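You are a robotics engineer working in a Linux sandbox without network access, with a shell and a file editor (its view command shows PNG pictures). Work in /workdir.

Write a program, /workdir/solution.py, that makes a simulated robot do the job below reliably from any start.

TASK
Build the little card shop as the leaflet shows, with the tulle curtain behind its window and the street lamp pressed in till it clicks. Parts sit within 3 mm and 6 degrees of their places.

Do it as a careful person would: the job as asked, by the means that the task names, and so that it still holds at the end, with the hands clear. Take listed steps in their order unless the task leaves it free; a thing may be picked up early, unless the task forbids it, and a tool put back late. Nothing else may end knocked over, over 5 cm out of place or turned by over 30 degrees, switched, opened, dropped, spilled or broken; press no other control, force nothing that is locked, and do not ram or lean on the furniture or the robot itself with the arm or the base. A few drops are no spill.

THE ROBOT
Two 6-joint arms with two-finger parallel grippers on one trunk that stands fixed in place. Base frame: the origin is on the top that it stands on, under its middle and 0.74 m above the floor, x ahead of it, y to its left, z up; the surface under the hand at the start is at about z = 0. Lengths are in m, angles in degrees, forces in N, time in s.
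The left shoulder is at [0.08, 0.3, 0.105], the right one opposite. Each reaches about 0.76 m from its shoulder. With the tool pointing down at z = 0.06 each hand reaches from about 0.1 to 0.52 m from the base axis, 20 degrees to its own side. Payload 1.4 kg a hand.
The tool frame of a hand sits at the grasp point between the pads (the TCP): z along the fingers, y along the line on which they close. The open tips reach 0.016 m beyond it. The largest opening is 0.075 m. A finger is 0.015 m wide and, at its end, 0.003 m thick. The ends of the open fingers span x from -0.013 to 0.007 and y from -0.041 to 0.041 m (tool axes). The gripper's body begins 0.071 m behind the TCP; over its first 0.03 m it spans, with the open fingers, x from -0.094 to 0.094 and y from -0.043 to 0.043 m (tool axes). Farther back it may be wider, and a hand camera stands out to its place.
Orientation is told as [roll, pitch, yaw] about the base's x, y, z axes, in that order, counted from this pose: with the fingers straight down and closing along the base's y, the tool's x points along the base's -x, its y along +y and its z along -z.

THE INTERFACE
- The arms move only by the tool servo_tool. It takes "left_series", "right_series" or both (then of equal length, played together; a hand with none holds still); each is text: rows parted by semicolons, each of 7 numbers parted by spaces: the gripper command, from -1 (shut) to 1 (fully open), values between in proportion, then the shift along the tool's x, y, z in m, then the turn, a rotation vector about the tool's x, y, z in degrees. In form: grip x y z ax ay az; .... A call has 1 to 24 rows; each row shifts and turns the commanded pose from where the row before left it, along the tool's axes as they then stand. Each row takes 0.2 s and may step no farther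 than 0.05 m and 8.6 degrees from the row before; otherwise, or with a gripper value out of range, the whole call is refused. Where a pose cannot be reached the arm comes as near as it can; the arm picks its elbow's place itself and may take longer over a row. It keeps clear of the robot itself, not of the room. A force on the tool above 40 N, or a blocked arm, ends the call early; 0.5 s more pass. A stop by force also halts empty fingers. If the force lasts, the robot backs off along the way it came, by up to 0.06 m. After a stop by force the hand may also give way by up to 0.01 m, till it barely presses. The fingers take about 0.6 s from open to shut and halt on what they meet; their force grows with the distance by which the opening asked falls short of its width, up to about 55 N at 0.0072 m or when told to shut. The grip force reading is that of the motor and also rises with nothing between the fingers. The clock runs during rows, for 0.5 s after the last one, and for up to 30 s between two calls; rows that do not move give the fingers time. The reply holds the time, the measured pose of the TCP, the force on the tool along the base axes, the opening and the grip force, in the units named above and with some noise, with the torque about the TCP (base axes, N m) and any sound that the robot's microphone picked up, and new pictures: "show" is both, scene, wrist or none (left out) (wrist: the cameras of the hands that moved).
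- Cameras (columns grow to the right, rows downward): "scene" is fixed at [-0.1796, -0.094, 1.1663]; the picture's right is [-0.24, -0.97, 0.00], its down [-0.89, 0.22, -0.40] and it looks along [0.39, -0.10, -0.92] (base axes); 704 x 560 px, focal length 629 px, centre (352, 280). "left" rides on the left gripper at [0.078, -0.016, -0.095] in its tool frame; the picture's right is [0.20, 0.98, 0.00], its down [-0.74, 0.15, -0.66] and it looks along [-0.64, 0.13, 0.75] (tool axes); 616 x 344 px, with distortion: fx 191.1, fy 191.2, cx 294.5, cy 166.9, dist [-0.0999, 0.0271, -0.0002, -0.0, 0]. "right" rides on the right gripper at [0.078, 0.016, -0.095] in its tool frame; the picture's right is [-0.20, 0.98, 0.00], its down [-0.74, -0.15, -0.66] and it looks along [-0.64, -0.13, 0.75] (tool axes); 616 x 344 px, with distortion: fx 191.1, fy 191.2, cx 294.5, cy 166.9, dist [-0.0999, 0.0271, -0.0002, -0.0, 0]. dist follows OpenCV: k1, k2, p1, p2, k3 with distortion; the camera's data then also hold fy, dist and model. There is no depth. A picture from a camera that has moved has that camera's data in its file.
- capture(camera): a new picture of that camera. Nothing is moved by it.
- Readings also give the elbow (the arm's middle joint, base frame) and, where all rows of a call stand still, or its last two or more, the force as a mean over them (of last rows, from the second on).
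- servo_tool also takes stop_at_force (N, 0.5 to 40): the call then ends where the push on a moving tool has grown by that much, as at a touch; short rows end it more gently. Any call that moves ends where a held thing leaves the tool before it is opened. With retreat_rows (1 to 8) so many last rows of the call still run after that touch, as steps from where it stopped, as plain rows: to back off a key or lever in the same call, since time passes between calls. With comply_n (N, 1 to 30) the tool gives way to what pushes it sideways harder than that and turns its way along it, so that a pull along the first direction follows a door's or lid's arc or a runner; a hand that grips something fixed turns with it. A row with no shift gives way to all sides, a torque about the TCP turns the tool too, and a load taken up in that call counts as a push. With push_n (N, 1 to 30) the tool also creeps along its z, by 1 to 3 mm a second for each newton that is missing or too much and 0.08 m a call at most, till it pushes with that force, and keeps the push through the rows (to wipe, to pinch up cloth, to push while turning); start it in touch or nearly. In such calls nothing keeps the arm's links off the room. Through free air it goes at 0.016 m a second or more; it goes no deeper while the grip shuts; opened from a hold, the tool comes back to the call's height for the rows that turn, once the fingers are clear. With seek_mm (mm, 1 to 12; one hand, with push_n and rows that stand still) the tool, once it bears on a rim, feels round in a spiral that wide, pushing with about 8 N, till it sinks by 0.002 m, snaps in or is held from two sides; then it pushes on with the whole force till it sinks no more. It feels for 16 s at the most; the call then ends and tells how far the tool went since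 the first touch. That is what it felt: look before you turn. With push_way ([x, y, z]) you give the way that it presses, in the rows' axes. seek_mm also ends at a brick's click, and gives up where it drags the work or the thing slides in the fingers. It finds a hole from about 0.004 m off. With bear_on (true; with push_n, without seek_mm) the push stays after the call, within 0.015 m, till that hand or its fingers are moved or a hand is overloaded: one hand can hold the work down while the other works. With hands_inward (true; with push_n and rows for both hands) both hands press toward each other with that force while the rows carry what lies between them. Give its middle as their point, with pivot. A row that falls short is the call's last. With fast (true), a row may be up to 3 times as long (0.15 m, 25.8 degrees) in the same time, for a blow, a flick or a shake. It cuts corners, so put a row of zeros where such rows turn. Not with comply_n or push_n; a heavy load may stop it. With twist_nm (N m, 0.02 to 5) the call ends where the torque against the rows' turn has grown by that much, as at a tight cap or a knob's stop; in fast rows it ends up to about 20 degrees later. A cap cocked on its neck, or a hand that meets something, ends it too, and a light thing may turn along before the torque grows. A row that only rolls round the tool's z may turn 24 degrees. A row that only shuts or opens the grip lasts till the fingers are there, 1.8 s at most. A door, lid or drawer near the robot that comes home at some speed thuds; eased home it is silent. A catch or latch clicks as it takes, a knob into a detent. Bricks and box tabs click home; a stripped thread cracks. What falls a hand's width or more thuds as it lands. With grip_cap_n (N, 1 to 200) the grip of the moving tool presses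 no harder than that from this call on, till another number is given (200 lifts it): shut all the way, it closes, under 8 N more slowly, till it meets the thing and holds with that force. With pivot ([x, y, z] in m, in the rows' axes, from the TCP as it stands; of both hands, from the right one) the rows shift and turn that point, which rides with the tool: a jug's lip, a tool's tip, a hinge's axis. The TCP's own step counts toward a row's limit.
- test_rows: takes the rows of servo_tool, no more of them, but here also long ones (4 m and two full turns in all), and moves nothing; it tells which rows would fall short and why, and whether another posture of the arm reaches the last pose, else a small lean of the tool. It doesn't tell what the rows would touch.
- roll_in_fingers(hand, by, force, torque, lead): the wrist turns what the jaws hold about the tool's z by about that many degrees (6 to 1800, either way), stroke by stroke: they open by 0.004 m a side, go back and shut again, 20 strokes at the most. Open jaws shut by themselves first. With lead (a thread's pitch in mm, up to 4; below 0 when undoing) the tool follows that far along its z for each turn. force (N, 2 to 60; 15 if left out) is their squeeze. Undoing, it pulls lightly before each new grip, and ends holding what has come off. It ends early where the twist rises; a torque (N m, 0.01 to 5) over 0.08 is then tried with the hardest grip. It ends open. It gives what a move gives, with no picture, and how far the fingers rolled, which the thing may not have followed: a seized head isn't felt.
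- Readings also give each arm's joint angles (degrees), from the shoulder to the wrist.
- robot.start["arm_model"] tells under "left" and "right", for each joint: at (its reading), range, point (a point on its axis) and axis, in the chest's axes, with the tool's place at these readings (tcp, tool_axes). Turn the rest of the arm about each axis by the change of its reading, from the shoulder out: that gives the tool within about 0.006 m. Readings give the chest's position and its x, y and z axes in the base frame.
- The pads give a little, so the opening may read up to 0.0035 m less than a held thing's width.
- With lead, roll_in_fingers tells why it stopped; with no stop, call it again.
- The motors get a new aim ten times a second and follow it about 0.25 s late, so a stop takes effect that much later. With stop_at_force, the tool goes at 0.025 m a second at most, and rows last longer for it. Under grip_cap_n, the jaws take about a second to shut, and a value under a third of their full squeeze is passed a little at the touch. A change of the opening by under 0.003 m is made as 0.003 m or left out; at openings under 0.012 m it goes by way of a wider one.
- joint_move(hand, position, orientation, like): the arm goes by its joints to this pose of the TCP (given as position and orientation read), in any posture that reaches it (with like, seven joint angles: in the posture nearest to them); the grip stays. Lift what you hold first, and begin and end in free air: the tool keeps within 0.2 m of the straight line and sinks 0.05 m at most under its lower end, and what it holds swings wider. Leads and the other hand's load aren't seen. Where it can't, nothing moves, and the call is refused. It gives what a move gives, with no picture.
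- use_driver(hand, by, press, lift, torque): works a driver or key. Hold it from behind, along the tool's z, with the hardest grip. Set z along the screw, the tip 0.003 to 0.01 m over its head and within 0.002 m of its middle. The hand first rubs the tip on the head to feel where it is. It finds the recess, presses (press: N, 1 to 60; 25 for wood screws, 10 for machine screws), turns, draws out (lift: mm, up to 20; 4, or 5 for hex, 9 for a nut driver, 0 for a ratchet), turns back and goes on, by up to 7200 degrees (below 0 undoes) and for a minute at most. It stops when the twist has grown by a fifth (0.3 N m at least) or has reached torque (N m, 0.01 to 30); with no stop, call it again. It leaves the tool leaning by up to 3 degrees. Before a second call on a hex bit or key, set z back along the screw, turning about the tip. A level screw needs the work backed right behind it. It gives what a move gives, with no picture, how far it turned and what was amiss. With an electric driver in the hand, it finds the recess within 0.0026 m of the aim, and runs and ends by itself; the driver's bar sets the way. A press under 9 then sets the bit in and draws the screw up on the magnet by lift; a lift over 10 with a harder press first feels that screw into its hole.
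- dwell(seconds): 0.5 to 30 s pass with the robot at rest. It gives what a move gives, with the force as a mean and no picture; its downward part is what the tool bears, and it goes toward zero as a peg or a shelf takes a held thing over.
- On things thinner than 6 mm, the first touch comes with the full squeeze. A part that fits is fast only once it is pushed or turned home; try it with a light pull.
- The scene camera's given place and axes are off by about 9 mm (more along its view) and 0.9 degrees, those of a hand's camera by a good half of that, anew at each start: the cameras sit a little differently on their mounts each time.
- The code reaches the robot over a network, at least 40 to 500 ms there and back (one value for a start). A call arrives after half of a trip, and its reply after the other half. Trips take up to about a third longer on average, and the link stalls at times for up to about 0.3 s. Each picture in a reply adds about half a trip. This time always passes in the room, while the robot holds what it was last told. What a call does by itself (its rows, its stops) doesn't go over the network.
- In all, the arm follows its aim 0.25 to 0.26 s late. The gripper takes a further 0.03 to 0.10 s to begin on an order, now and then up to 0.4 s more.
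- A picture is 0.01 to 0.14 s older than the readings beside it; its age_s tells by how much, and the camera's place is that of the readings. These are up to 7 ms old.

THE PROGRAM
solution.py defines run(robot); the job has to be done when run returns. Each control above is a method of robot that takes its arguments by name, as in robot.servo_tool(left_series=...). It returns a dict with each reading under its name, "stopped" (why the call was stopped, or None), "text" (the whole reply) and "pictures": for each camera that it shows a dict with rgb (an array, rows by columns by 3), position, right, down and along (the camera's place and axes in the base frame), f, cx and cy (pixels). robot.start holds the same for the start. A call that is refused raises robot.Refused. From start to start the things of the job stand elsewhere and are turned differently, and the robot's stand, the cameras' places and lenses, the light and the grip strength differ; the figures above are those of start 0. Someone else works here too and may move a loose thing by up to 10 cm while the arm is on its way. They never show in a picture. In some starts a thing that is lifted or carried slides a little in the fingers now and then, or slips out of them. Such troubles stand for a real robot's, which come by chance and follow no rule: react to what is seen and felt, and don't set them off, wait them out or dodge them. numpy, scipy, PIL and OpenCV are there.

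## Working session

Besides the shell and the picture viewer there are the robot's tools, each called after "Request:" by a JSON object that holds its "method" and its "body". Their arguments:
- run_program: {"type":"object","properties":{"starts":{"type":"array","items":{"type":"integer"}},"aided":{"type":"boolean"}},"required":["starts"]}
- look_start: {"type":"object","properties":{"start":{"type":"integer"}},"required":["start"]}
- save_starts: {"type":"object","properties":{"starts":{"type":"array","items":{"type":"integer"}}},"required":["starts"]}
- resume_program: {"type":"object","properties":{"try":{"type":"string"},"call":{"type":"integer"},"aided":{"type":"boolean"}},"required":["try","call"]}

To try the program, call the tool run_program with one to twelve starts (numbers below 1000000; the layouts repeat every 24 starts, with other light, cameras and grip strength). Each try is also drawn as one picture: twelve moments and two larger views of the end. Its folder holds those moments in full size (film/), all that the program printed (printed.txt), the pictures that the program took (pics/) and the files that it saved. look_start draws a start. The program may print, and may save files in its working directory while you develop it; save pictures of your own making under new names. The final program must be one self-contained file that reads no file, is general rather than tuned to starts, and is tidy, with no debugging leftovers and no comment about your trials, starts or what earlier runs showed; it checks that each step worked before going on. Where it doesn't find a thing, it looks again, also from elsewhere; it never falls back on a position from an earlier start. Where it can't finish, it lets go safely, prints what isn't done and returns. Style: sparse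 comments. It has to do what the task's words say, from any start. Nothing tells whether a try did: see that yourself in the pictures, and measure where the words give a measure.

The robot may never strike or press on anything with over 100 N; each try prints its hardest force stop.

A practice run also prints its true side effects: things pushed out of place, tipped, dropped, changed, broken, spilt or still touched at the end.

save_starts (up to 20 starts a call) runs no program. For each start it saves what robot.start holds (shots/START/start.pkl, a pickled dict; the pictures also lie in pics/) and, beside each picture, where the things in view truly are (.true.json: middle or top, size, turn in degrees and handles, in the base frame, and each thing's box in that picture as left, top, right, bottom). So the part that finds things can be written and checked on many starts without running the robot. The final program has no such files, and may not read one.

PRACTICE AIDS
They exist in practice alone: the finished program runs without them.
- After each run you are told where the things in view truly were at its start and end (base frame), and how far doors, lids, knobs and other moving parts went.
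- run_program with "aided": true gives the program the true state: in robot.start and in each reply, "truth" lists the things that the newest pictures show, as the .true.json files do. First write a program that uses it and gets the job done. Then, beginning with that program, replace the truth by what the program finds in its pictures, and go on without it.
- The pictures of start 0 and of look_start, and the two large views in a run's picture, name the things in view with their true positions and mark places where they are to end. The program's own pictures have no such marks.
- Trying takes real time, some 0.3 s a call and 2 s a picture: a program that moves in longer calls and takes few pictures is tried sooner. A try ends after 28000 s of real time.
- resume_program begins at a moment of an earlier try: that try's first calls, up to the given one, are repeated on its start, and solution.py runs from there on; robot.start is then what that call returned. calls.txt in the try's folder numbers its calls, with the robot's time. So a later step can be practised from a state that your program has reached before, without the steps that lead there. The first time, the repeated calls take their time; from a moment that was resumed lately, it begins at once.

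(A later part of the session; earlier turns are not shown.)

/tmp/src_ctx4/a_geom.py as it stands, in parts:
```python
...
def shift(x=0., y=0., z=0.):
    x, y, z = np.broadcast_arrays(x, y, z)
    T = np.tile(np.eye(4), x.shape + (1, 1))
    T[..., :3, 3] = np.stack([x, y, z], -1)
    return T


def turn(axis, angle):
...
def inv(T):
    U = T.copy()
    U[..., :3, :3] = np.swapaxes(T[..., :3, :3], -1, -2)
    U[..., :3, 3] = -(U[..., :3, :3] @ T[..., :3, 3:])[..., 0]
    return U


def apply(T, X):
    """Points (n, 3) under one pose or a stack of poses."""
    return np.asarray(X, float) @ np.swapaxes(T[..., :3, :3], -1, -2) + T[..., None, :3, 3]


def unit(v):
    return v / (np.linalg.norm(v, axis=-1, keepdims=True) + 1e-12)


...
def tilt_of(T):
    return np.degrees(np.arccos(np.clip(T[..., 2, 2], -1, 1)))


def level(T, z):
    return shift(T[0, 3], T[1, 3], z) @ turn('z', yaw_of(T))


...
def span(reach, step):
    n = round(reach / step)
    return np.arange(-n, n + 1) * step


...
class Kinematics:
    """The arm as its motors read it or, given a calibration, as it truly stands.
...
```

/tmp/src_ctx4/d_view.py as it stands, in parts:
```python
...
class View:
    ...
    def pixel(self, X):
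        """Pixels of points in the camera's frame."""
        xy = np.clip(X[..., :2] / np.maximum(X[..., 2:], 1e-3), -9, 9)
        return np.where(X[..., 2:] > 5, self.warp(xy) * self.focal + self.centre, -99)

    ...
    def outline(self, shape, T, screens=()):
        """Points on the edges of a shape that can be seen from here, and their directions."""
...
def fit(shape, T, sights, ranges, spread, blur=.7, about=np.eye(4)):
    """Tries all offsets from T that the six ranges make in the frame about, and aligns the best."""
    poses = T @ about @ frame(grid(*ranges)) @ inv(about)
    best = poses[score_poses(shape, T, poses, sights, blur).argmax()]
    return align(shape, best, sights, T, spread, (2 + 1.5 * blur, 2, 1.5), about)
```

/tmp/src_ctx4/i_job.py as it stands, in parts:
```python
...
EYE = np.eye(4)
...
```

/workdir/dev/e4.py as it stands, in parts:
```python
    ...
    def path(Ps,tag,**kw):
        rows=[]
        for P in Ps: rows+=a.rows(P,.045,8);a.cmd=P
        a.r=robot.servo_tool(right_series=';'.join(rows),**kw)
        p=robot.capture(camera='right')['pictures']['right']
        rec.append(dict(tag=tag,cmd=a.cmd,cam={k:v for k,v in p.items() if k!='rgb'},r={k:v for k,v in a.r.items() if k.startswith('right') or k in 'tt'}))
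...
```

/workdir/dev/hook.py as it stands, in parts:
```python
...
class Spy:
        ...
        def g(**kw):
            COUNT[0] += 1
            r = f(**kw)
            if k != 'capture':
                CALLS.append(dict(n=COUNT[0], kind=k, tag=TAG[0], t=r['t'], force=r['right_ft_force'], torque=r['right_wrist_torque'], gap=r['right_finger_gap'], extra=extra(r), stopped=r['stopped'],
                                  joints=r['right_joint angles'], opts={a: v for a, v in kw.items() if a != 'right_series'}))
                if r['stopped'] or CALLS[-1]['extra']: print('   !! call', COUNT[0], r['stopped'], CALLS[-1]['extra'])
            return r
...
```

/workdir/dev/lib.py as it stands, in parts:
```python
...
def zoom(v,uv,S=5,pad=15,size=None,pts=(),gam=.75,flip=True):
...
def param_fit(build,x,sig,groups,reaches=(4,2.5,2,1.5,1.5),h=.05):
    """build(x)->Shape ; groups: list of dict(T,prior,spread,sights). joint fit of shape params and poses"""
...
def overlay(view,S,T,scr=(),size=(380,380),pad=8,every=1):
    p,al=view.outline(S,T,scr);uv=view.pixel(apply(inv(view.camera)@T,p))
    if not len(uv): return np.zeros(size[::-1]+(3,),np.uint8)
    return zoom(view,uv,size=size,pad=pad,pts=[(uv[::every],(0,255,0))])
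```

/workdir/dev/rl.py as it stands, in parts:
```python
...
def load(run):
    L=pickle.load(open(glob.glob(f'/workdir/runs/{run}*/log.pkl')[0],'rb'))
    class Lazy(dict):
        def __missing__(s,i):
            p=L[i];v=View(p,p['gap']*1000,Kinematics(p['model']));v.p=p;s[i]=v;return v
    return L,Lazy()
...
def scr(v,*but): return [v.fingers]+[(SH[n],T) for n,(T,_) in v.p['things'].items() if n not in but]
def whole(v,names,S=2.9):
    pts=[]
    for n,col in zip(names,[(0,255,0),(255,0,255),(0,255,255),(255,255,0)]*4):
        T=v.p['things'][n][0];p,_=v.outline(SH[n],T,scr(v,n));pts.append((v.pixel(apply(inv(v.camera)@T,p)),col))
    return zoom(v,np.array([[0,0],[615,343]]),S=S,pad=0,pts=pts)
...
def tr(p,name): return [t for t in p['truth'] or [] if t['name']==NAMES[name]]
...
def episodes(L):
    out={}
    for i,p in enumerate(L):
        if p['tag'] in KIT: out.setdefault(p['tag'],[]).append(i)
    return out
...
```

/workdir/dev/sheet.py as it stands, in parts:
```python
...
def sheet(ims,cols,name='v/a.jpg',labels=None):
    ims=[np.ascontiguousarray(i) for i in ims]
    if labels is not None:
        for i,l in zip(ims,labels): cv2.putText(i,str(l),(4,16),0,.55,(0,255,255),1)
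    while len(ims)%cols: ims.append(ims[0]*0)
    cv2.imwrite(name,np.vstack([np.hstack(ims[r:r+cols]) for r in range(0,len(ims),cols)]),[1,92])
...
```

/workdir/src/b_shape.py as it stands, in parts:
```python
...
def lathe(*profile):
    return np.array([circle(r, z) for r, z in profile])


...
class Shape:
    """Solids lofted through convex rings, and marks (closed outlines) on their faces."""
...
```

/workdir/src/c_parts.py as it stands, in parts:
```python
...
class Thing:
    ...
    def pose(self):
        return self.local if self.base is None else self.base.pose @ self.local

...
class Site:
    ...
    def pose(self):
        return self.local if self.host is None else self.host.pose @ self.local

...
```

View /workdir/v/a.jpg

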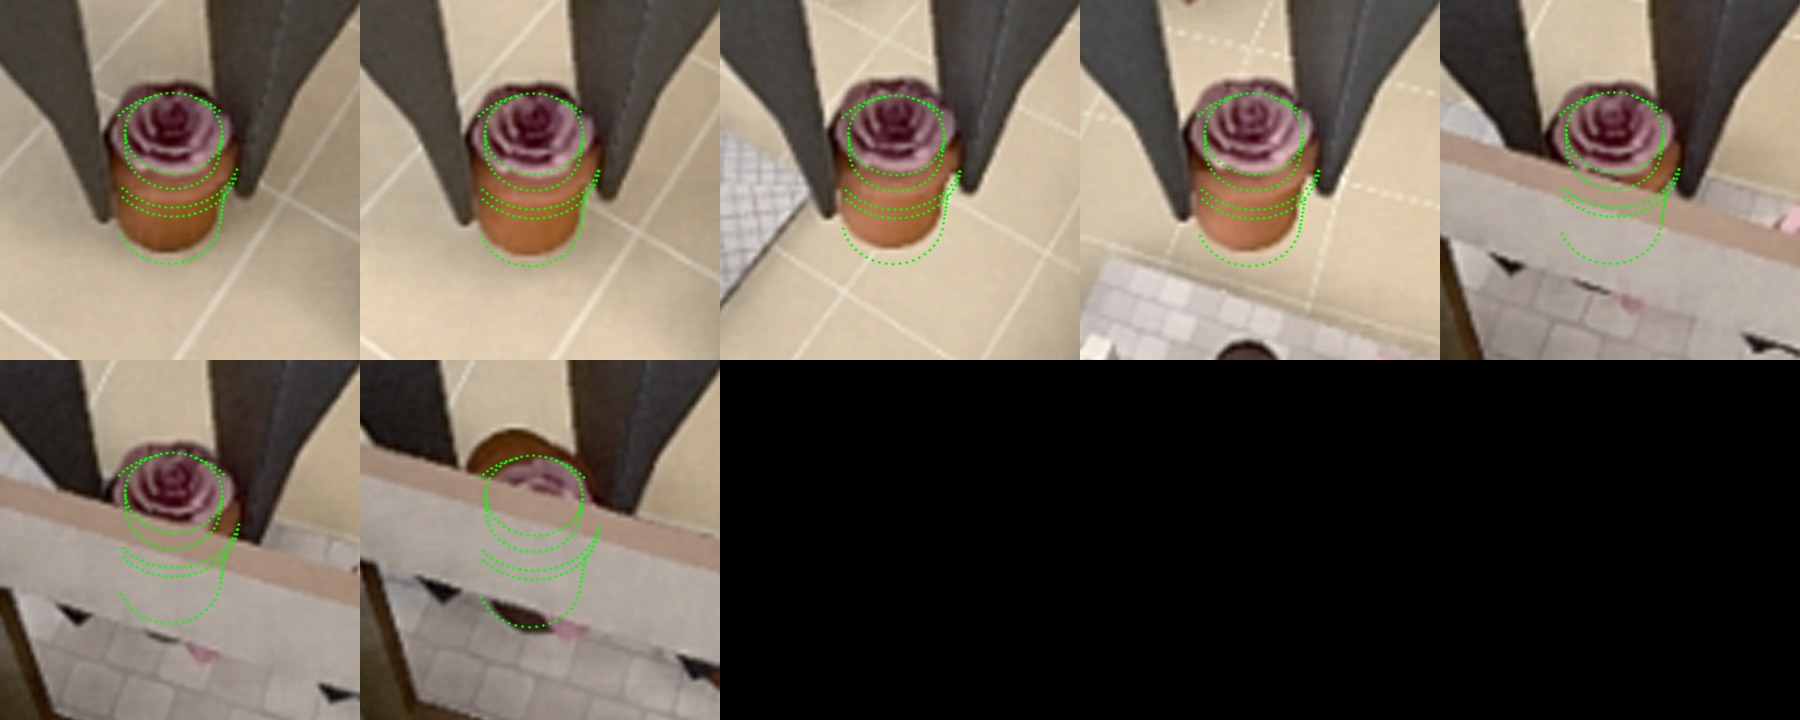

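```bash
cd /workdir; cat > /tmp/c4.py <<'E'
import sys; sys.path.insert(0,'/workdir/dev')
from rl import *
ims=[]
for run in ('021_start0','021_start1'):
    L,V=load(run);E=episodes(L)
    for name in ('left pot','lamp'):
        i0=E[name][0];T=L[i0+1]['things'][name][0];T=L[i0+2]['things'][name][0]
        c=[(np.linalg.norm(V[i].camera[:3,3]-T[:3,3])+200*abs(unit(V[i].camera[:3,3]-T[:3,3])[2]),i) for i in range(19,i0) if len(V[i].outline(SH[name],T,scr(V[i],name))[0])>60]
        for i in [i for _,i in sorted(c)[:2]]+[i0+1,i0+4]:
            v=V[i];U=T if i<=i0+1 else L[i]['things'][name][0];uv=v.pixel(apply(inv(v.camera)@U,SH[name].corners))
            ims.append(zoom(v,uv,size=(230,330),pad=5))
sheet(ims,8,'v/a.jpg')
E
python /tmp/c4.py
```

```text
(no output)
```

View /workdir/v/a.jpg

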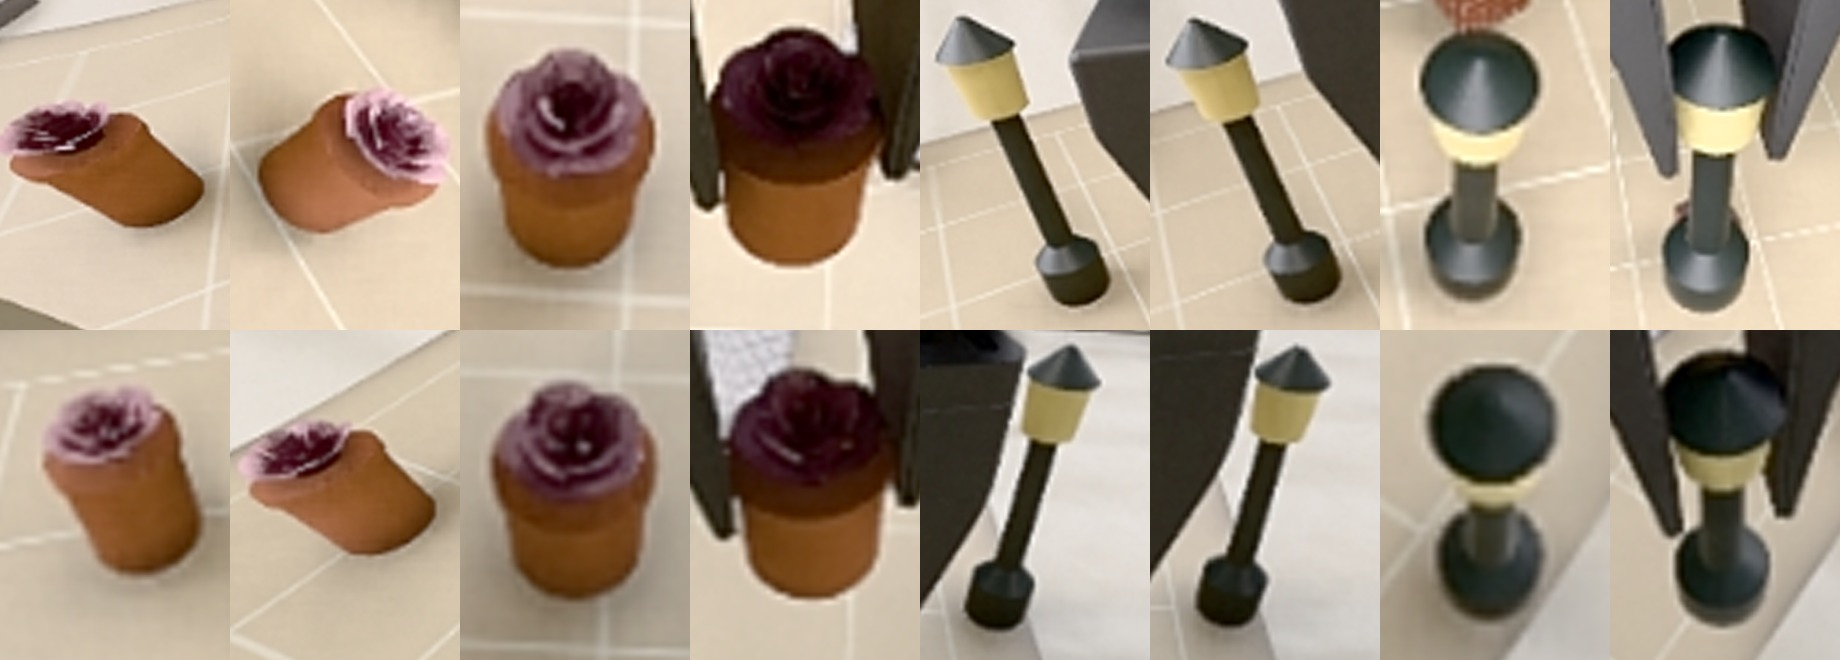

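```bash
cd /workdir; cat > /tmp/c5.py <<'E'
import sys; sys.path.insert(0,'/workdir/dev')
from rl import *
R={r:load(r) for r in ('021_start0','021_start1','021_start7')}
def groups(names):
    G=[]
    for L,V in R.values():
        E=episodes(L)
        for name in names:
            i0=E[name][0];T=level(L[i0+2]['things'][name][0],0)
            c=[(np.linalg.norm(V[i].camera[:3,3]-T[:3,3]),i) for i in range(19,i0+2) if len(V[i].outline(SH[name],T,scr(V[i],name))[0])>60]
            for d,i in sorted(c)[:10]: G.append(dict(T=T,prior=T,spread=np.array([2,2,.4,.1,.1,.1]),sights=[(V[i],EYE,scr(V[i],name))]))
    return G
def pot(x): return Shape([lathe((x[0],0),(x[1],x[2]),(x[3],x[2]),(x[3],x[4]),(x[5],x[4]),(x[6],x[7]),(x[8],x[7]),(x[8],x[9]))])
if sys.argv[1]=='0':
    G=groups(['left pot','right pot']);x=param_fit(pot,[9.7,10,18,11.5,23,8,10,27,4,31],[1,1,3,.3,3,.01,2,3,2,2],G,reaches=(4,3,2.5,2,1.5,1.5))
    sheet([overlay(g['sights'][0][0],pot(x),g['T'],g['sights'][0][2],size=(300,300),pad=6) for g in G[::5]],6,'v/a.jpg')
else:
    def lamp(x): return Shape([lathe((x[0],0),(x[0],x[1]),(x[2],x[3]),(x[2],x[4]),(x[5],x[4]),(x[6],x[7]),(x[8],x[7]),(.3,x[9]))])
    param_fit(lamp,[9,12,3.8,17,55,6.2,7.6,68,8.6,76],[1]*10,groups(['lamp']))
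    def form(x): return Shape([lathe((x[0],0),(x[0],x[1]),(x[2],x[3]),(x[2],x[4]),(x[5],x[4]),(x[6],30),(x[7],x[8]),(x[9],54),(x[10],x[11]),(x[12],x[13]),(x[12],x[14]))])
    param_fit(form,[11,7,2.5,10,19.5,13,11.3,7.2,42,9.7,9.5,60.6,2.5,64,70],[1]*15,groups(['dress form']))
E
(python /tmp/c5.py 0 > /tmp/o0 2>&1 &  python /tmp/c5.py 1 > /tmp/o1 2>&1; wait); cat /tmp/o0 /tmp/o1
```

```text
support 0.61 x [10.   10.5  17.09 11.67 23.29  8.01  9.71 28.02  5.35 29.92] 
   sd [0.05 0.08 0.21 0.02 0.1  0.01 0.03 0.09 0.03 0.1 ]bash:  4953 Killed                     python /tmp/c5.py 1 > /tmp/o1 2>&1
```

View /workdir/v/a.jpg

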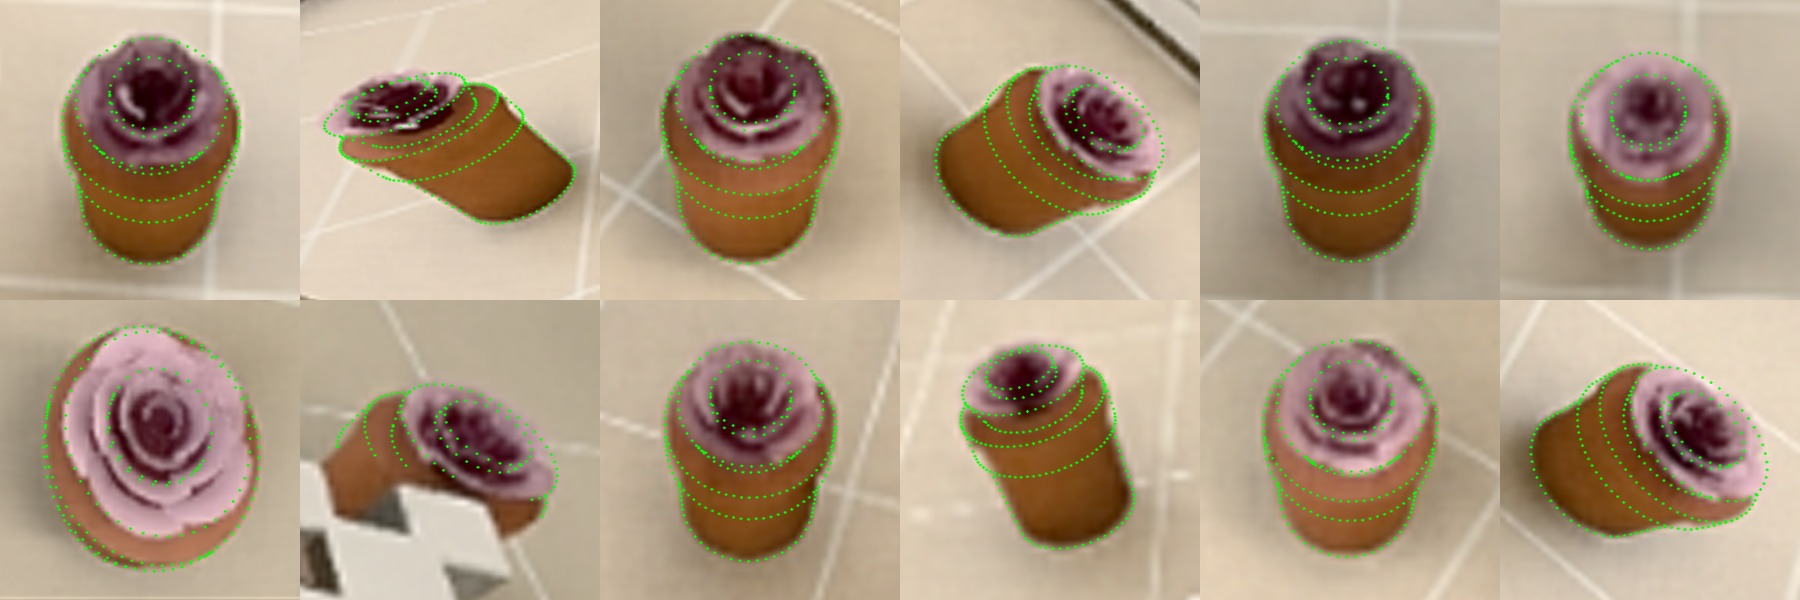

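```bash
cd /workdir; sed -i 's/^POT = .*/POT = Shape([lathe((10, 0), (10, 14), (11.7, 18), (11.7, 23), (9.7, 28))])/' src/c_parts.py; python /tmp/c5.py 1
```

```text
support 0.82 x [ 9.05 12.14  3.84 16.74 55.33  6.59  7.39 68.37  8.67 76.21] 
   sd [0.03 0.17 0.03 0.23 0.16 0.06 0.14 0.11 0.02 0.18]
support 0.77 x [10.81  0.49  3.12 10.26 19.54 13.18 11.5   7.05 42.17  9.71  9.59 60.79  2.59 64.4  69.8 ] 
   sd [0.07 0.19 0.26 0.43 0.18 0.05 0.08 0.1  0.35 0.07 0.03 0.13 0.06 0.2  0.16]
```

```bash
cd /workdir; sed -i 's/^LAMP = .*/LAMP = Shape([lathe((9, 0), (9, 12), (3.8, 16.7), (3.8, 55.3), (6.6, 55.3), (7.4, 68.3), (8.7, 68.3), (.3, 76))])/' src/c_parts.py; cat > /tmp/c6.py <<'E'
import sys; sys.path.insert(0,'/workdir/dev')
from rl import *
def tc(p,name):
    P=tr(p,'plinth');t=tr(p,name)
    if not P or not t: return None
    P=P[0];A=p['things']['plinth'][0]@inv(shift(P['centre'][0]*1000,P['centre'][1]*1000,0)@turn('z',P['yaw']))
    c=apply(A,[np.array(x['centre'])*1000 for x in t]);return c[np.linalg.norm(c-p['things'][name][0][:3,3],axis=1).argmin()]
HT={'left pot':16,'right pot':16}
res={}
for run in sys.argv[1:]:
    L,V=load(run);E=episodes(L)
    for name,idx in E.items():
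        held=[i for i in idx if L[i]['things'][name][1] is not None]
        if len(held)<5 or name in('roof','chimney','sign'): continue
        S=SH[name];g=held[0];mid=[(0,0,HT.get(name,S.high[2]/2))]
        c=[apply(inv(V[i].hand),[tc(L[i],name)])[0] for i in held[3:6] if tc(L[i],name) is not None]
        if not c: continue
        c=np.mean(c,0);A=L[g]['things'][name][1]
        def err(T): return (apply(T,mid)[0]-c)
        def sg(ii): return [(V[i],V[i].hand,[V[i].fingers]) for i in ii]
        # upright part frame about its middle
        out=[err(A)]
        sB=[(V[g],V[g].hand,scr(V[g],name))]
        B,s1=fit(S,A,sB,(span(3,.5),span(1,.5),0,0,0,0),(2,.6,.15,.05,.05,.1),about=inv(A));out.append(err(B))
        C,s2=fit(S,A,sB+sg(held[1:3]),(span(3,.5),span(1,.5),0,0,0,0),(2,.6,.15,.05,.05,.1),about=inv(A));out.append(err(C))
        D,s3=fit(S,A,sg(held[1:4]),(span(3,.5),span(1,.5),span(3,.5),0,0,0),(2,.6,2,.05,.05,.1),about=inv(A));out.append(err(D))
        res.setdefault(name,[]).append((out,(s1,s2,s3)))
        V.clear()
for n,l in res.items():
    for out,s in l: print('%-10s'%n,' | '.join('%5.1f %4.1f %4.1f'%tuple(o) for o in out),np.array(s))
E
python /tmp/c6.py 021_start0 021_start1 021_start7
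```

```text
counter     -0.8 -0.7  0.1 |   0.2 -0.0  0.2 |   0.1 -0.0  0.3 |  -0.4 -0.1  1.2 [0.79 0.79 0.74]
counter      0.8 -0.0 -0.2 |   0.8 -0.1 -0.2 |   0.8 -0.1 -0.1 |  -0.3 -0.3  1.2 [0.77 0.79 0.81]
counter      0.1 -0.0 -0.2 |  -0.1  0.4 -0.2 |  -0.1  0.4 -0.1 |  -0.8  0.1  1.6 [0.67 0.69 0.76]
dress form  -1.5  0.5 -0.1 |  -0.5 -0.2 -0.1 |  -0.4 -0.3 -0.1 |   0.5  0.0 -1.9 [0.4  0.38 0.41]
dress form   0.3  0.2  0.0 |  -0.2  0.5  0.0 |  -0.2  0.5 -0.0 |   0.2  0.6 -0.6 [0.48 0.49 0.45]
dress form  -0.9  1.0  0.1 |  -0.7 -0.1  0.0 |  -0.8 -0.3  0.0 |   0.2  0.1 -1.9 [0.39 0.37 0.4 ]
curtain     -0.4 -0.3  0.7 |  -1.4 -0.2  0.7 |  -1.4 -0.2  0.7 |  -2.3 -0.5  2.5 [0.86 0.77 0.77]
curtain      0.3  0.3 -0.2 |   0.8  0.2 -0.2 |   0.8  0.2 -0.2 |   0.2  0.1  0.8 [0.73 0.71 0.68]
curtain     -0.2  0.3 -0.7 |   0.3  0.6 -0.7 |   0.3  0.6 -0.7 |  -0.1  0.5 -0.1 [0.7 0.7 0.7]
rear wall   -1.2 -0.3 -2.6 |  -0.8  0.6 -2.6 |  -0.8  0.6 -2.7 |  -0.2  0.3  0.4 [0.63 0.45 0.67]
rear wall   -0.5  0.3 -1.0 |   0.5  0.3 -1.0 |   0.5  0.4 -1.0 |   1.7  1.4 -6.2 [0.39 0.42 0.55]
rear wall    0.0 -0.4 -0.7 |   0.4  0.0 -0.7 |   0.4 -0.0 -0.7 |   0.3 -0.0 -0.5 [0.49 0.61 0.65]
left wall   -0.7 -0.1 -5.4 |  -0.9  0.5 -5.4 |  -0.9  0.5 -5.4 |  -0.3  0.8 -6.5 [0.53 0.63 0.64]
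left wall   -0.5  0.1  0.3 |   0.2 -0.0  0.3 |   0.2 -0.0  0.3 |   1.2  0.3 -1.5 [0.46 0.51 0.6 ]
left wall    0.1  0.7 -0.4 |   0.6  1.0 -0.4 |   0.6  1.0 -0.4 |   0.6  1.0 -0.2 [0.55 0.58 0.6 ]
right wall  -1.2 -0.7 -0.3 |   0.0 -0.1 -0.2 |   0.1 -0.1 -0.2 |   0.1 -0.1 -0.3 [0.68 0.63 0.66]
right wall  -0.8  0.7 -0.3 |  -0.9  0.7 -0.3 |  -0.8  0.7 -0.4 |  -0.2  0.8 -1.3 [0.56 0.63 0.64]
right wall  -1.1  0.3  0.7 |  -0.5  0.5  0.7 |  -0.4  0.5  0.7 |  -0.2  0.6  0.2 [0.6  0.62 0.68]
gate        -0.8 -0.9  0.9 |  -2.6 -1.1  0.9 |  -2.1 -0.8  0.9 |  -2.2 -0.8  3.6 [0.54 0.59 0.59]
gate        -0.3  0.5  0.7 |  -0.0  0.6  0.7 |  -0.1  0.6  0.7 |  -0.5  0.4  1.6 [0.37 0.51 0.57]
gate        -0.3 -0.3  0.7 |  -1.4 -0.2  0.7 |  -1.0 -0.2  0.7 |  -1.2 -0.3  1.9 [0.57 0.62 0.61]
front wall  -0.3 -0.0 -0.1 |  -1.9  1.1 -0.1 |  -2.1  1.1 -0.2 |  -1.5 -0.3  4.2 [0.45 0.49 0.65]
front wall   0.8 -0.3  0.1 |   0.3 -0.4  0.1 |   0.3 -0.4  0.1 |   0.5 -0.4 -0.0 [0.72 0.78 0.81]
front wall  -0.5 -0.4 -0.3 |  -0.2 -0.2 -0.4 |  -0.0 -0.2 -0.3 |  -0.1 -0.3 -0.1 [0.74 0.8  0.82]
left pot     1.2 -0.1 -0.2 |  -0.7  0.2 -0.2 |  -0.8  0.2 -0.3 |  -0.3  0.3 -1.2 [0.48 0.5  0.57]
left pot    -1.3 -0.1  0.6 |  -1.1 -0.3  0.6 |  -1.2 -0.4  0.6 |  -0.5 -0.3 -0.6 [0.51 0.55 0.61]
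left pot    -0.5 -0.0 -0.2 |  -0.8  0.0 -0.2 |  -0.8  0.0 -0.2 |  -1.0 -0.0  0.0 [0.62 0.7  0.74]
right pot   -1.0 -0.8 -2.5 |  -1.5 -0.7 -2.5 |  -1.6 -0.8 -2.5 |  -1.5 -0.8 -2.5 [0.66 0.7  0.57]
right pot   -1.3  0.1 -0.7 |  -0.9 -0.2 -0.7 |  -0.9 -0.2 -0.7 |  -1.0 -0.2 -0.6 [0.59 0.62 0.68]
right pot    0.6 -0.6  0.2 |  -1.1 -0.6  0.2 |  -1.1 -0.6  0.2 |  -0.6 -0.5 -0.6 [0.68 0.72 0.73]
lamp        -2.1 -1.0 -0.5 |  -1.5  0.4 -0.5 |  -1.5  0.7 -0.5 |  -1.2  0.7 -1.1 [0.62 0.63 0.64]
lamp        -0.8  1.2  0.5 |  -1.4  0.6  0.5 |  -1.4  0.6  0.5 |  -0.9  0.6 -0.2 [0.68 0.7  0.72]
lamp        -0.1  0.9  0.6 |  -1.5 -0.2  0.6 |  -1.5 -0.6  0.6 |  -1.0 -0.4 -0.2 [0.46 0.52 0.53]
```

```bash
cd /workdir; cat > /tmp/c7.py <<'E'
import sys; sys.path.insert(0,'/workdir/dev')
from rl import *
HT={'left pot':16,'right pot':16}
for run in sys.argv[1:]:
    L,V=load(run);E=episodes(L);print(run)
    for name,idx in E.items():
        o=[];A=None
        for i in idx:
            T,loc=L[i]['things'][name]
            if loc is None: A=None;continue
            if A is None: A=loc
            T=Kinematics(L[i]['model']).pose(L[i]['q'])@A;c=apply(T,[(0,0,HT.get(name,SH[name].high[2]/2))])[0];t=tr(L[i],name)
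            if not t: continue
            t=min(t,key=lambda t:np.linalg.norm(np.array(t['centre'])*1000-c));o.append('%4.1f/%d(%.0f)'%(t['centre'][2]*1000-c[2],t['tilt'],tilt_of(T)))
        print('%-10s'%name,' '.join(o[:11]))
E
python /tmp/c7.py 021_start0 021_start1
```

```text
021_start0
counter     0.4/0(0) -0.0/0(0) -0.0/0(1)  0.3/0(0)  0.4/0(0)  0.3/1(1)
dress form -0.3/2(0)  0.2/2(0) -0.2/6(8)  0.3/2(0)  0.0/2(0) -0.4/1(1)
curtain     0.6/0(0)  1.5/0(0)  1.5/19(18)  0.5/3(3)  1.1/0(0)  1.1/1(1)
rear wall  -0.8/0(0) -3.3/1(0) -3.2/3(3) -2.8/1(1) -2.5/1(0) -2.8/2(2)
left wall  -0.5/0(0) -0.2/0(0) -0.7/0(1) -5.1/2(1) -5.4/2(1) -4.8/2(1)
right wall -0.3/0(0) -0.2/0(0) -0.9/1(1) -0.6/0(0) -0.2/0(0) -0.3/1(1)
gate        0.3/0(0)  0.8/0(1) -0.1/4(4)  0.8/1(0)  0.9/0(0)  0.6/0(0)
front wall -0.6/0(0) -0.5/0(0) -0.3/0(0)  0.0/1(1) -0.1/1(1) -0.3/1(1)
left pot   -0.4/0(0) -0.4/1(0) -0.2/0(0) -0.9/1(0) -0.3/1(0) -0.0/0(0)
right pot   0.1/1(0) -0.5/1(0)  0.1/0(1) -2.6/0(0) -2.0/1(1) -2.1/1(0)
lamp       -0.2/1(0)  0.0/2(0) -0.5/3(1) -0.2/6(6) -0.5/2(0) -0.0/2(0)  0.5/2(0)
roof       -1.8/0(0) -0.9/1(0) -2.4/0(1) -2.5/0(0) -2.7/45(46) -0.9/26(26) -1.4/1(0) -1.7/1(0) -1.2/2(1) -1.2/3(2) -1.6/3(1)
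chimney     0.2/0(0)  0.2/1(0) -0.3/0(0)  0.3/0(0)  0.2/1(1)  0.2/1(1)
sign       -0.5/0(0) -0.9/0(0) -0.3/7(8)  0.0/7(7) -0.3/0(0)  0.1/1(1)
021_start1
counter    -0.3/0(0) -0.8/0(0)  0.0/0(0) -0.1/0(0)  0.1/0(0)  0.4/1(1)
dress form -0.6/1(0) -0.4/1(0) -0.3/1(0) -0.2/0(1)  0.4/1(0)  0.0/0(1)
curtain    -0.2/0(0) -0.7/0(0)  0.3/12(12)  0.7/5(5)  0.3/0(0)  0.3/0(0)
rear wall  -0.3/0(0) -0.5/0(0) -1.1/3(3) -0.2/1(1) -0.7/0(0) -0.5/1(1)
left wall  -0.1/0(0)  0.2/0(0)  0.3/0(0)  0.9/5(5)  0.9/2(2) -0.3/1(1)
right wall -0.1/0(0) -0.3/0(0)  0.4/5(5)  0.4/3(3)  0.8/2(2) -0.4/1(1)
gate        0.6/0(0)  0.2/0(0)  1.1/0(0)  0.8/1(1)  1.3/0(0)  1.0/1(1)
front wall  0.2/0(0)  0.1/0(0)  0.5/7(7)  0.6/1(0)  0.9/1(1)  0.2/1(1)
left pot   -0.1/0(0) -0.6/0(0)  0.7/0(1)  0.7/0(1)  1.2/0(0)  0.5/1(1)
right pot  -0.6/0(0) -0.6/0(0) -0.9/0(0) -0.2/0(0) -0.7/0(0) -1.1/0(0)
lamp       -0.2/0(0)  0.1/0(1) -0.5/7(6)  0.8/1(1)  0.6/0(0)  0.1/1(2)
roof        0.0/0(0)  0.1/1(1) -0.4/0(0)  0.2/38(38) -1.6/44(43) -3.3/3(1) -3.8/3(0) -3.6/2(1) -4.0/1(1) -4.1/1(0)
chimney     1.9/1(0)  1.6/1(1)  nan/13(nan)
```

```bash
cd /workdir; for s in 0 7 1; do echo "## $s"; awk '/^==/{p=($2=="curtain"||$2=="gate")} p' runs/021_start$s/printed.txt | grep -E "lower|press|prop|true" | sed -e 's/array//; s/  */ /g' | cut -c1-110;  awk '/^==/{if(n)printf "%s:%d ",n,c; n=$2 $3;c=0} /lower (-2|75|0|-6) /{c++} END{print n":"c}' runs/021_start$s/printed.txt | sed 's/cost//g'; done
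```

```text
## 0
 lower -2 [-0.65 -0.72 -1.08 -0.21 0.12 0.3 ] F [1.4, -0.2, 2.9]
 press 6 [-1.08 -1.54 -1.8 -0.22 0.32 0.19] F [0.6, -1.1, 8.3]
 lower 3 [-0.77 -0.9 2.02 0.09 0.03 0.3 ] F [-1.0, 0.3, -1.5]
 prop [-0.38 -0.71 -1.01 2. -0.1 0.24] F [0.3, 0.0, 4.7]
 true (([ 26.91, -0.97, 8. , 180. ]), 11) want [ 26. -8. 8. -180.] curtain 11 gate 0
 lower -2 [-0.34 -0.25 -1. -0.17 0.25 -0.28] F [1.3, 0.6, 2.8]
 press 6 [-0.9 -0.82 -1.95 -0.27 0.55 -0.3 ] F [0.7, 0.2, 7.0]
 lower 3 [-1.62 0.78 3.76 0.03 0.04 -0.05] F [1.9, -1.7, -0.8]
 prop [-0.48 -0.29 -1.13 1.93 -0.2 -0.16] F [0.5, 0.1, 3.0]
 true (([-38.75, -36.66, 8. , 180. ]), 2) want [ -38. -39. 8. -180.] curtain 11 gate 2
counter:1 dressform:1 curtain:1 rearwall:1 leftwall:2 rightwall:1 gate:1 frontwall:1 leftpot:1 rightpot:2 lamp:6 roof:0 roof:14 chimney:1 sign:1
## 7
 lower -2 [-0.26 0.34 0.37 0.33 -0.16 -0.09] F [1.0, -1.3, 5.7]
 press 6 [0.09 1.04 0.23 0.54 0.03 0.1 ] F [-2.7, 1.2, 7.7]
 lower 3 [-0.3 1.24 2.87 0.33 -0.15 0.01] F [-0.5, 0.8, -2.1]
 prop [-0.63 -0.51 0.35 1.44 0.15 -0.01] F [0.3, -0.4, 2.5]
 true (([ 26.08, -4.55, 8. , 180. ]), 5) want [ 26. -8. 8. -180.] curtain 5 gate 0
 lower -2 [ 0.13 -0.1 -0.8 0.25 0.05 0.2 ] F [1.4, -1.4, 4.8]
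 press 6 [-0.25 0.9 -0.91 0.45 0.23 -0.02] F [1.2, -0.5, 7.7]
 lower 3 [-0.28 0.36 4.6 0.24 -0.05 0. ] F [-1.8, 0.0, -2.1]
 prop [-0.06 -0.24 -0.59 1.74 0.05 0.17] F [-0.7, 0.2, 4.4]
 true (([-38.35, -37.68, 8. , 180. ]), 2) want [ -38. -39. 8. -180.] curtain 11 gate 2
counter:1 dressform:1 curtain:1 rearwall:1 leftwall:1 rightwall:1 gate:1 frontwall:1 leftpot:1 rightpot:5 lamp:1 roof:0 roof:0 roof:0
## 1
 lower -2 [ 0.69 0.08 -0.03 0.18 0.08 0.16] F [1.5, -0.3, 4.3]
 press 6 [ 1.57 -0.87 -0.57 0.17 -0.12 0.26] F [-2.0, 0.8, 5.9]
 lower 3 [ 1.24 -0.76 3.06 0.08 -0.02 0.06] F [-0.3, 0.0, -0.6]
 prop [ 0.31 -1.04 0.19 1.93 0.13 0.07] F [2.0, -1.5, 3.8]
 true (([ 26.03, -6.88, 8. , 180. ]), 2) want [ 26. -8. 8. -180.] curtain 2 gate 0
 lower -2 [ 1.03 0.72 -0.9 0.35 0.25 0.25] F [-1.5, 0.0, 1.6]
 press 6 [ 1.22 0.53 -1.3 0.25 0.26 0.25] F [0.1, 0.3, 6.2]
 lower 3 [1.03 0.73 3. 0.25 0.26 0.15] F [-0.9, -0.1, -1.3]
 prop [ 0.54 -0.12 -0.95 1.68 0.44 0.33] F [1.0, -0.7, 2.8]
 true (([-38.78, -37. , 8. , 180. ]), 4) want [ -38. -39. 8. -180.] curtain 2 gate 4
counter:1 dressform:1 curtain:1 rearwall:1 leftwall:1 rightwall:1 gate:1 frontwall:1 leftpot:1 rightpot:1 lamp:1 roof:7 chimney:0
```

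```bash
cd /workdir; cat > /tmp/c8.py <<'E'
import sys; sys.path.insert(0,'/workdir/dev')
from rl import *
L,V=load('021_start1');idx=episodes(L)['roof'];print(idx)
ims=[whole(V[i],['roof','plinth'],S=1.5) for i in (idx[1],idx[2],idx[7],idx[8])]
sheet(ims,2,'v/a.jpg')
E
python /tmp/c8.py;  awk '/^==/{p=($2=="roof")} p' runs/021_start1/printed.txt | sed -e 's/array//; s/  */ /g' | cut -c1-110 | head -22
```

```text
[136, 137, 138, 139, 140, 141, 142, 143, 144, 145, 146, 147, 148]
== roof cost 0.1 tilt -5 [ 0. 0. 47.] pic 136 call 454
 locate roof 136 0.78 [ 301.88 -580.79 -0.22 -93.73]
 locate roof 137 0.71 [ 301.61 -581.65 -0.01 -93.88]
 load 140 [-0.16 -0.02 -0.33 -0.03 -0.06 0.24] 0.52 0.52 [0. 0. 0.]
 gap 29.4 force 55 call 466
 locate plinth 142 0.45 [ 320.97 -375.43 -0.23 -6.65]
 plinth [ 321.12 -375.61 0.44 -6.57] [71. 59.84 41.99 52. 6.88]
 load 143 [-0.39 0.13 0.34 0.1 -0.08 -0.1 ] 0.21 0.46 [3. 4. 3.]
 plinth [ 321.24 -375.1 -0.01 -6.68] 0.65
 load 144 [-0.49 0.17 0.66 0.13 -0.13 -0.18] 0.24 0.50 [3. 3. 3.]
 plinth [ 321.71 -374.88 -0.01 -6.64] 0.69
 load 145 [-0.49 0.17 0.71 0.11 -0.14 -0.18] 0.29 0.50 [3. 3. 3.]
 plinth [ 321.88 -374.88 -0. -6.62] 0.67
 lower -6 [ 2.35 -0.19 2.74 -0.06 -1.35 0.06] F [0.0, -1.1, 5.9]
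 lower 8 [ 0.56 0.14 9.29 0.11 -0.16 0.07] F [-2.3, 0.2, -1.8]
 lower -6 [ 2.01 0.18 2.54 -0.06 -1.24 -0.04] F [0.8, -0.7, 5.8]
 lower 8 [-0.12 0.78 9.5 0.01 0.05 -0.04] F [-2.6, 0.7, -3.2]
 lower -6 [ 2.31 -0.44 2.86 0.07 -0.86 -0.03] F [0.8, 0.5, 5.1]
 lower 8 [0.51 0.09 8.7 0.02 0.15 0.06] F [-1.6, -0.2, -1.8]
 load 146 [-0.5 0.19 0.91 0.08 -0.21 -0.22] 0.27 0.49 [3. 3. 3.]
 plinth [ 321.42 -374.97 0. -6.67] 0.72
 lower -6 [ 2.12 0.04 2.25 0.08 -1.23 0.07] F [1.3, -1.3, 5.1]
```

View /workdir/v/a.jpg

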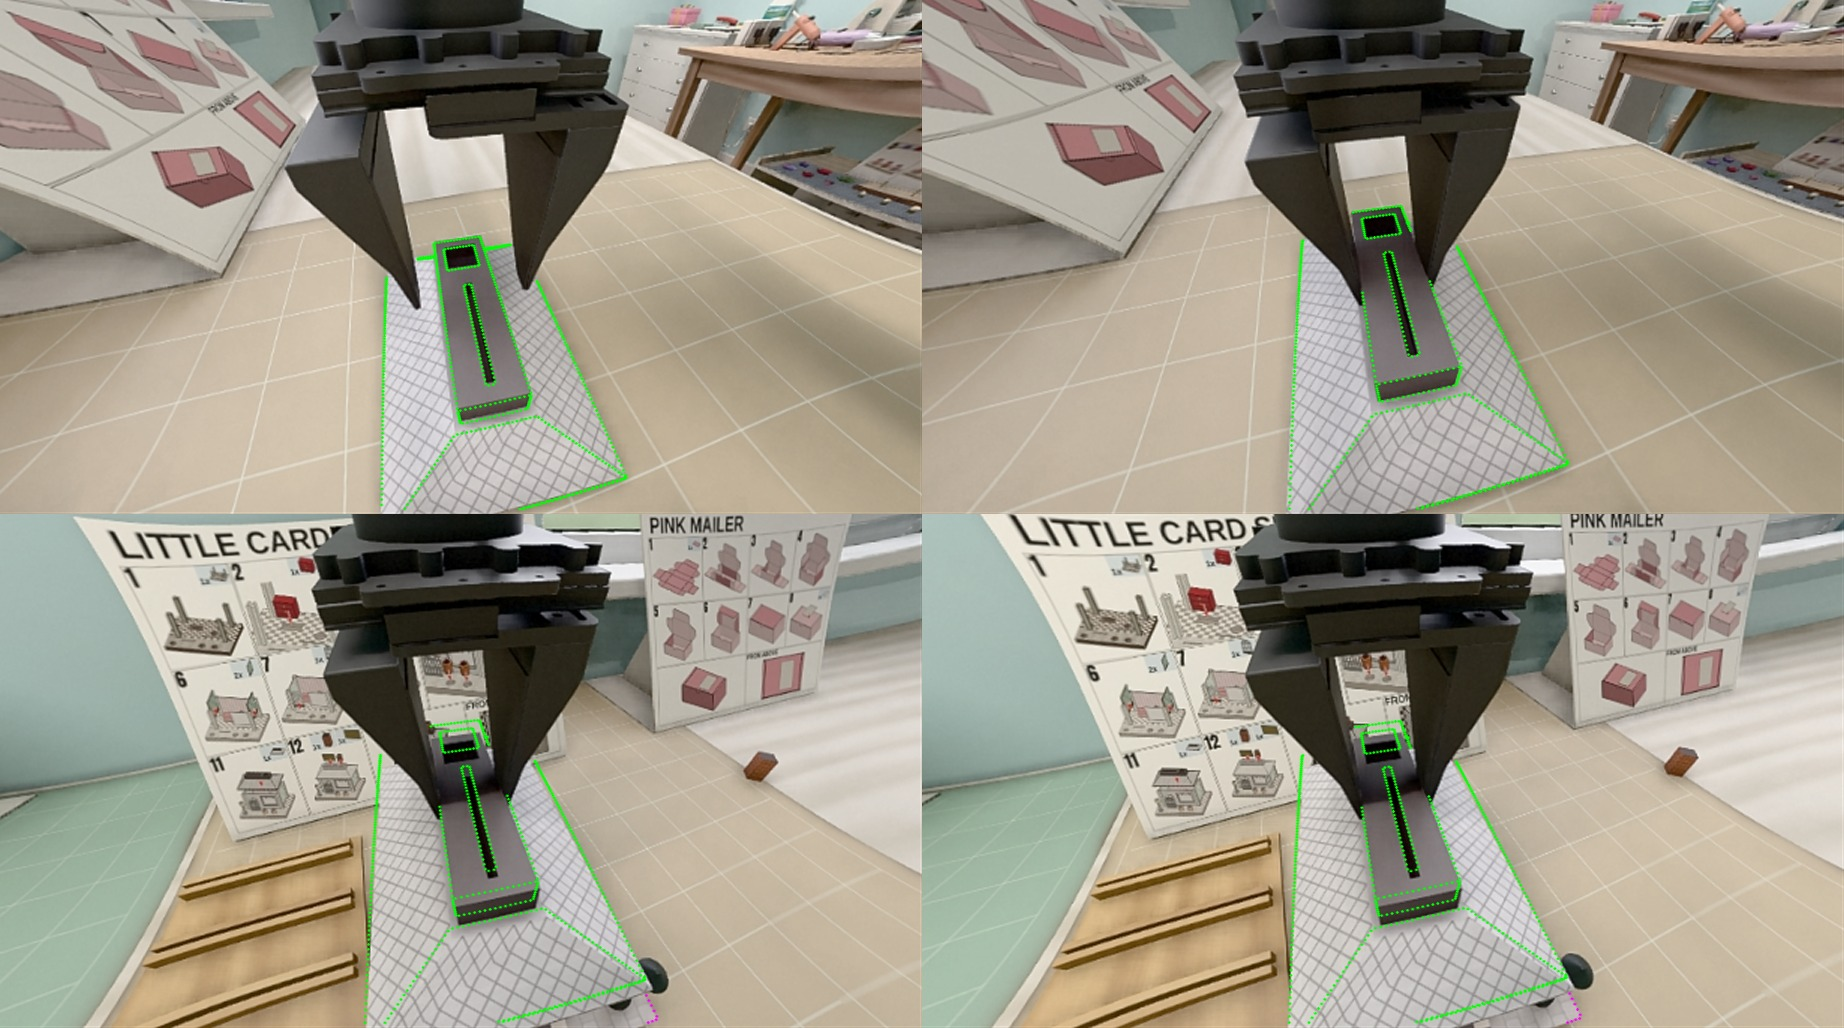

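```bash
cd /workdir; for s in 0 1; do awk '/^==/{p=($2=="lamp")} p' runs/021_start$s/printed.txt | grep -E "lower 0|press (8|14|20)|!!|load" | sed -e 's/array//; s/  */ /g' | cut -c1-110; done;  awk '/^==/{p=($2=="roof")} p' runs/021_start0/printed.txt | grep -E "lower -6|load" | sed -e 's/array//; s/  */ /g' | cut -c1-110 | head -12
```

```text
 load 131 [ 0.18 0.25 0.15 -0.17 -0.02 -0.01] 0.20 0.35 [-6. 9. 3.]
 load 132 [ 0.24 0.04 0.1 -0.01 -0.01 -0. ] 0.28 0.41 [-5. 8. 1.5]
 load 133 [ 0.12 0.22 0.17 -0.13 -0.05 -0. ] 0.23 0.34 [-6. 9. 1.5]
 load 134 [ 0.14 0.17 0.14 -0.09 -0.04 -0. ] 0.26 0.29 [-4. 7. 0.]
 lower 0 [-1.63 0.21 8.94 -0. 0.65 0.05] F [2.3, -2.3, 7.2]
 lower 0 [0.1 0.19 9.5 0.19 0.86 0.15] F [2.3, -2.8, 6.8]
 lower 0 [-1.13 1.01 8.7 0.12 0.15 -0.14] F [3.1, -2.8, 6.8]
 load 135 [ 0.18 0.06 0.07 -0.02 -0.01 -0. ] 0.23 0.29 [-3. 3. -3.]
 lower 0 [-0.72 0.7 8.6 0.19 0.62 0.01] F [0.9, -0.5, 5.9]
 lower 0 [-0.58 -1.14 8.74 0.21 0.51 0.01] F [2.0, -1.6, 6.6]
 lower 0 [-0.34 3.18 3.93 0.19 0.22 -0.08] F [0.9, 0.7, 0.7]
 press 8 [ 0.26 3.19 1.85 0.09 0.12 -0.08] F [0.9, -0.4, 6.8]
 !! call 533 None ['heard: snap']
 press 14 [-0. 1.5 -0.76 -0.51 0.01 -0.08] F [0.9, 0.5, 10.9]
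 press 20 [ 0.28 0.47 -2.06 -0.9 -0.3 -0.07] F [-0.5, -0.3, 16.4]
 load 131 [-0.38 -0.24 -0.26 0.17 0.03 0.05] 0.37 0.45 [ 1. -2. 0.]
 load 132 [-0.25 -0.13 -0.14 0.08 0.01 0.02] 0.47 0.47 [-0. 0. 0.]
 load 133 [-0.34 -0.24 -0.25 0.16 0.05 0.04] 0.37 0.39 [ 1. -2. 0.]
 load 134 [-0.31 -0.24 -0.24 0.15 0.05 0.04] 0.39 0.41 [ 1. -1. 1.5]
 lower 0 [-0.09 0.1 2.94 0.17 0.2 0.65] F [0.0, -0.6, 4.6]
 press 8 [ 1.37 0.2 2.1 0.36 -0.17 0.58] F [0.5, -0.4, 8.7]
 press 14 [ 2.3 0.28 1.5 0.36 -0.3 0.69] F [1.1, 0.5, 13.0]
 !! call 448 None ['heard: snap']
 press 20 [ 2.82 0.98 -0.24 0.63 -0.46 0.68] F [1.3, -1.6, 18.2]
 load 153 [-0.02 0.17 -0.14 -0.09 0.14 0.15] 0.17 0.34 [-3. 4. 0.]
 load 154 [ 0. 0.67 -0.1 0.29 0.32 0.03] 0.19 0.35 [-3. 5. 0.]
 load 155 [ 0.1 0.71 -0.11 0.33 0.29 0.04] 0.27 0.39 [-3. 3. -1.5]
 lower -6 [-1.78 -1.67 2.82 -1.09 0.74 0.43] F [1.2, 0.1, 7.1]
 lower -6 [-2.09 -1.12 2.3 -0.74 0.87 -0.08] F [1.6, 0.4, 6.5]
 lower -6 [-4.49 -0.27 2.52 -0.76 0.72 0.12] F [1.5, -0.5, 7.4]
 load 156 [ 0.08 0.56 -0.05 0.32 0.12 0.26] 0.22 0.35 [-3. 3. 3.]
 lower -6 [-2.17 -0.65 2.26 -0.55 0.8 0.43] F [1.6, -0.4, 7.3]
 lower -6 [-2.44 -1.41 2.1 -0.53 0.82 0.02] F [1.8, -0.6, 7.6]
 lower -6 [-2.97 0.82 2.22 -0.64 0.89 0.38] F [2.2, -0.1, 7.3]
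 load 157 [ 0.14 0.31 -0.29 0.34 0.01 0.55] 0.19 0.53 [-3. 3. 3.]
 lower -6 [-7.15 -0.51 2.39 -0.8 0.84 0.33] F [1.1, 0.7, 7.6]
```

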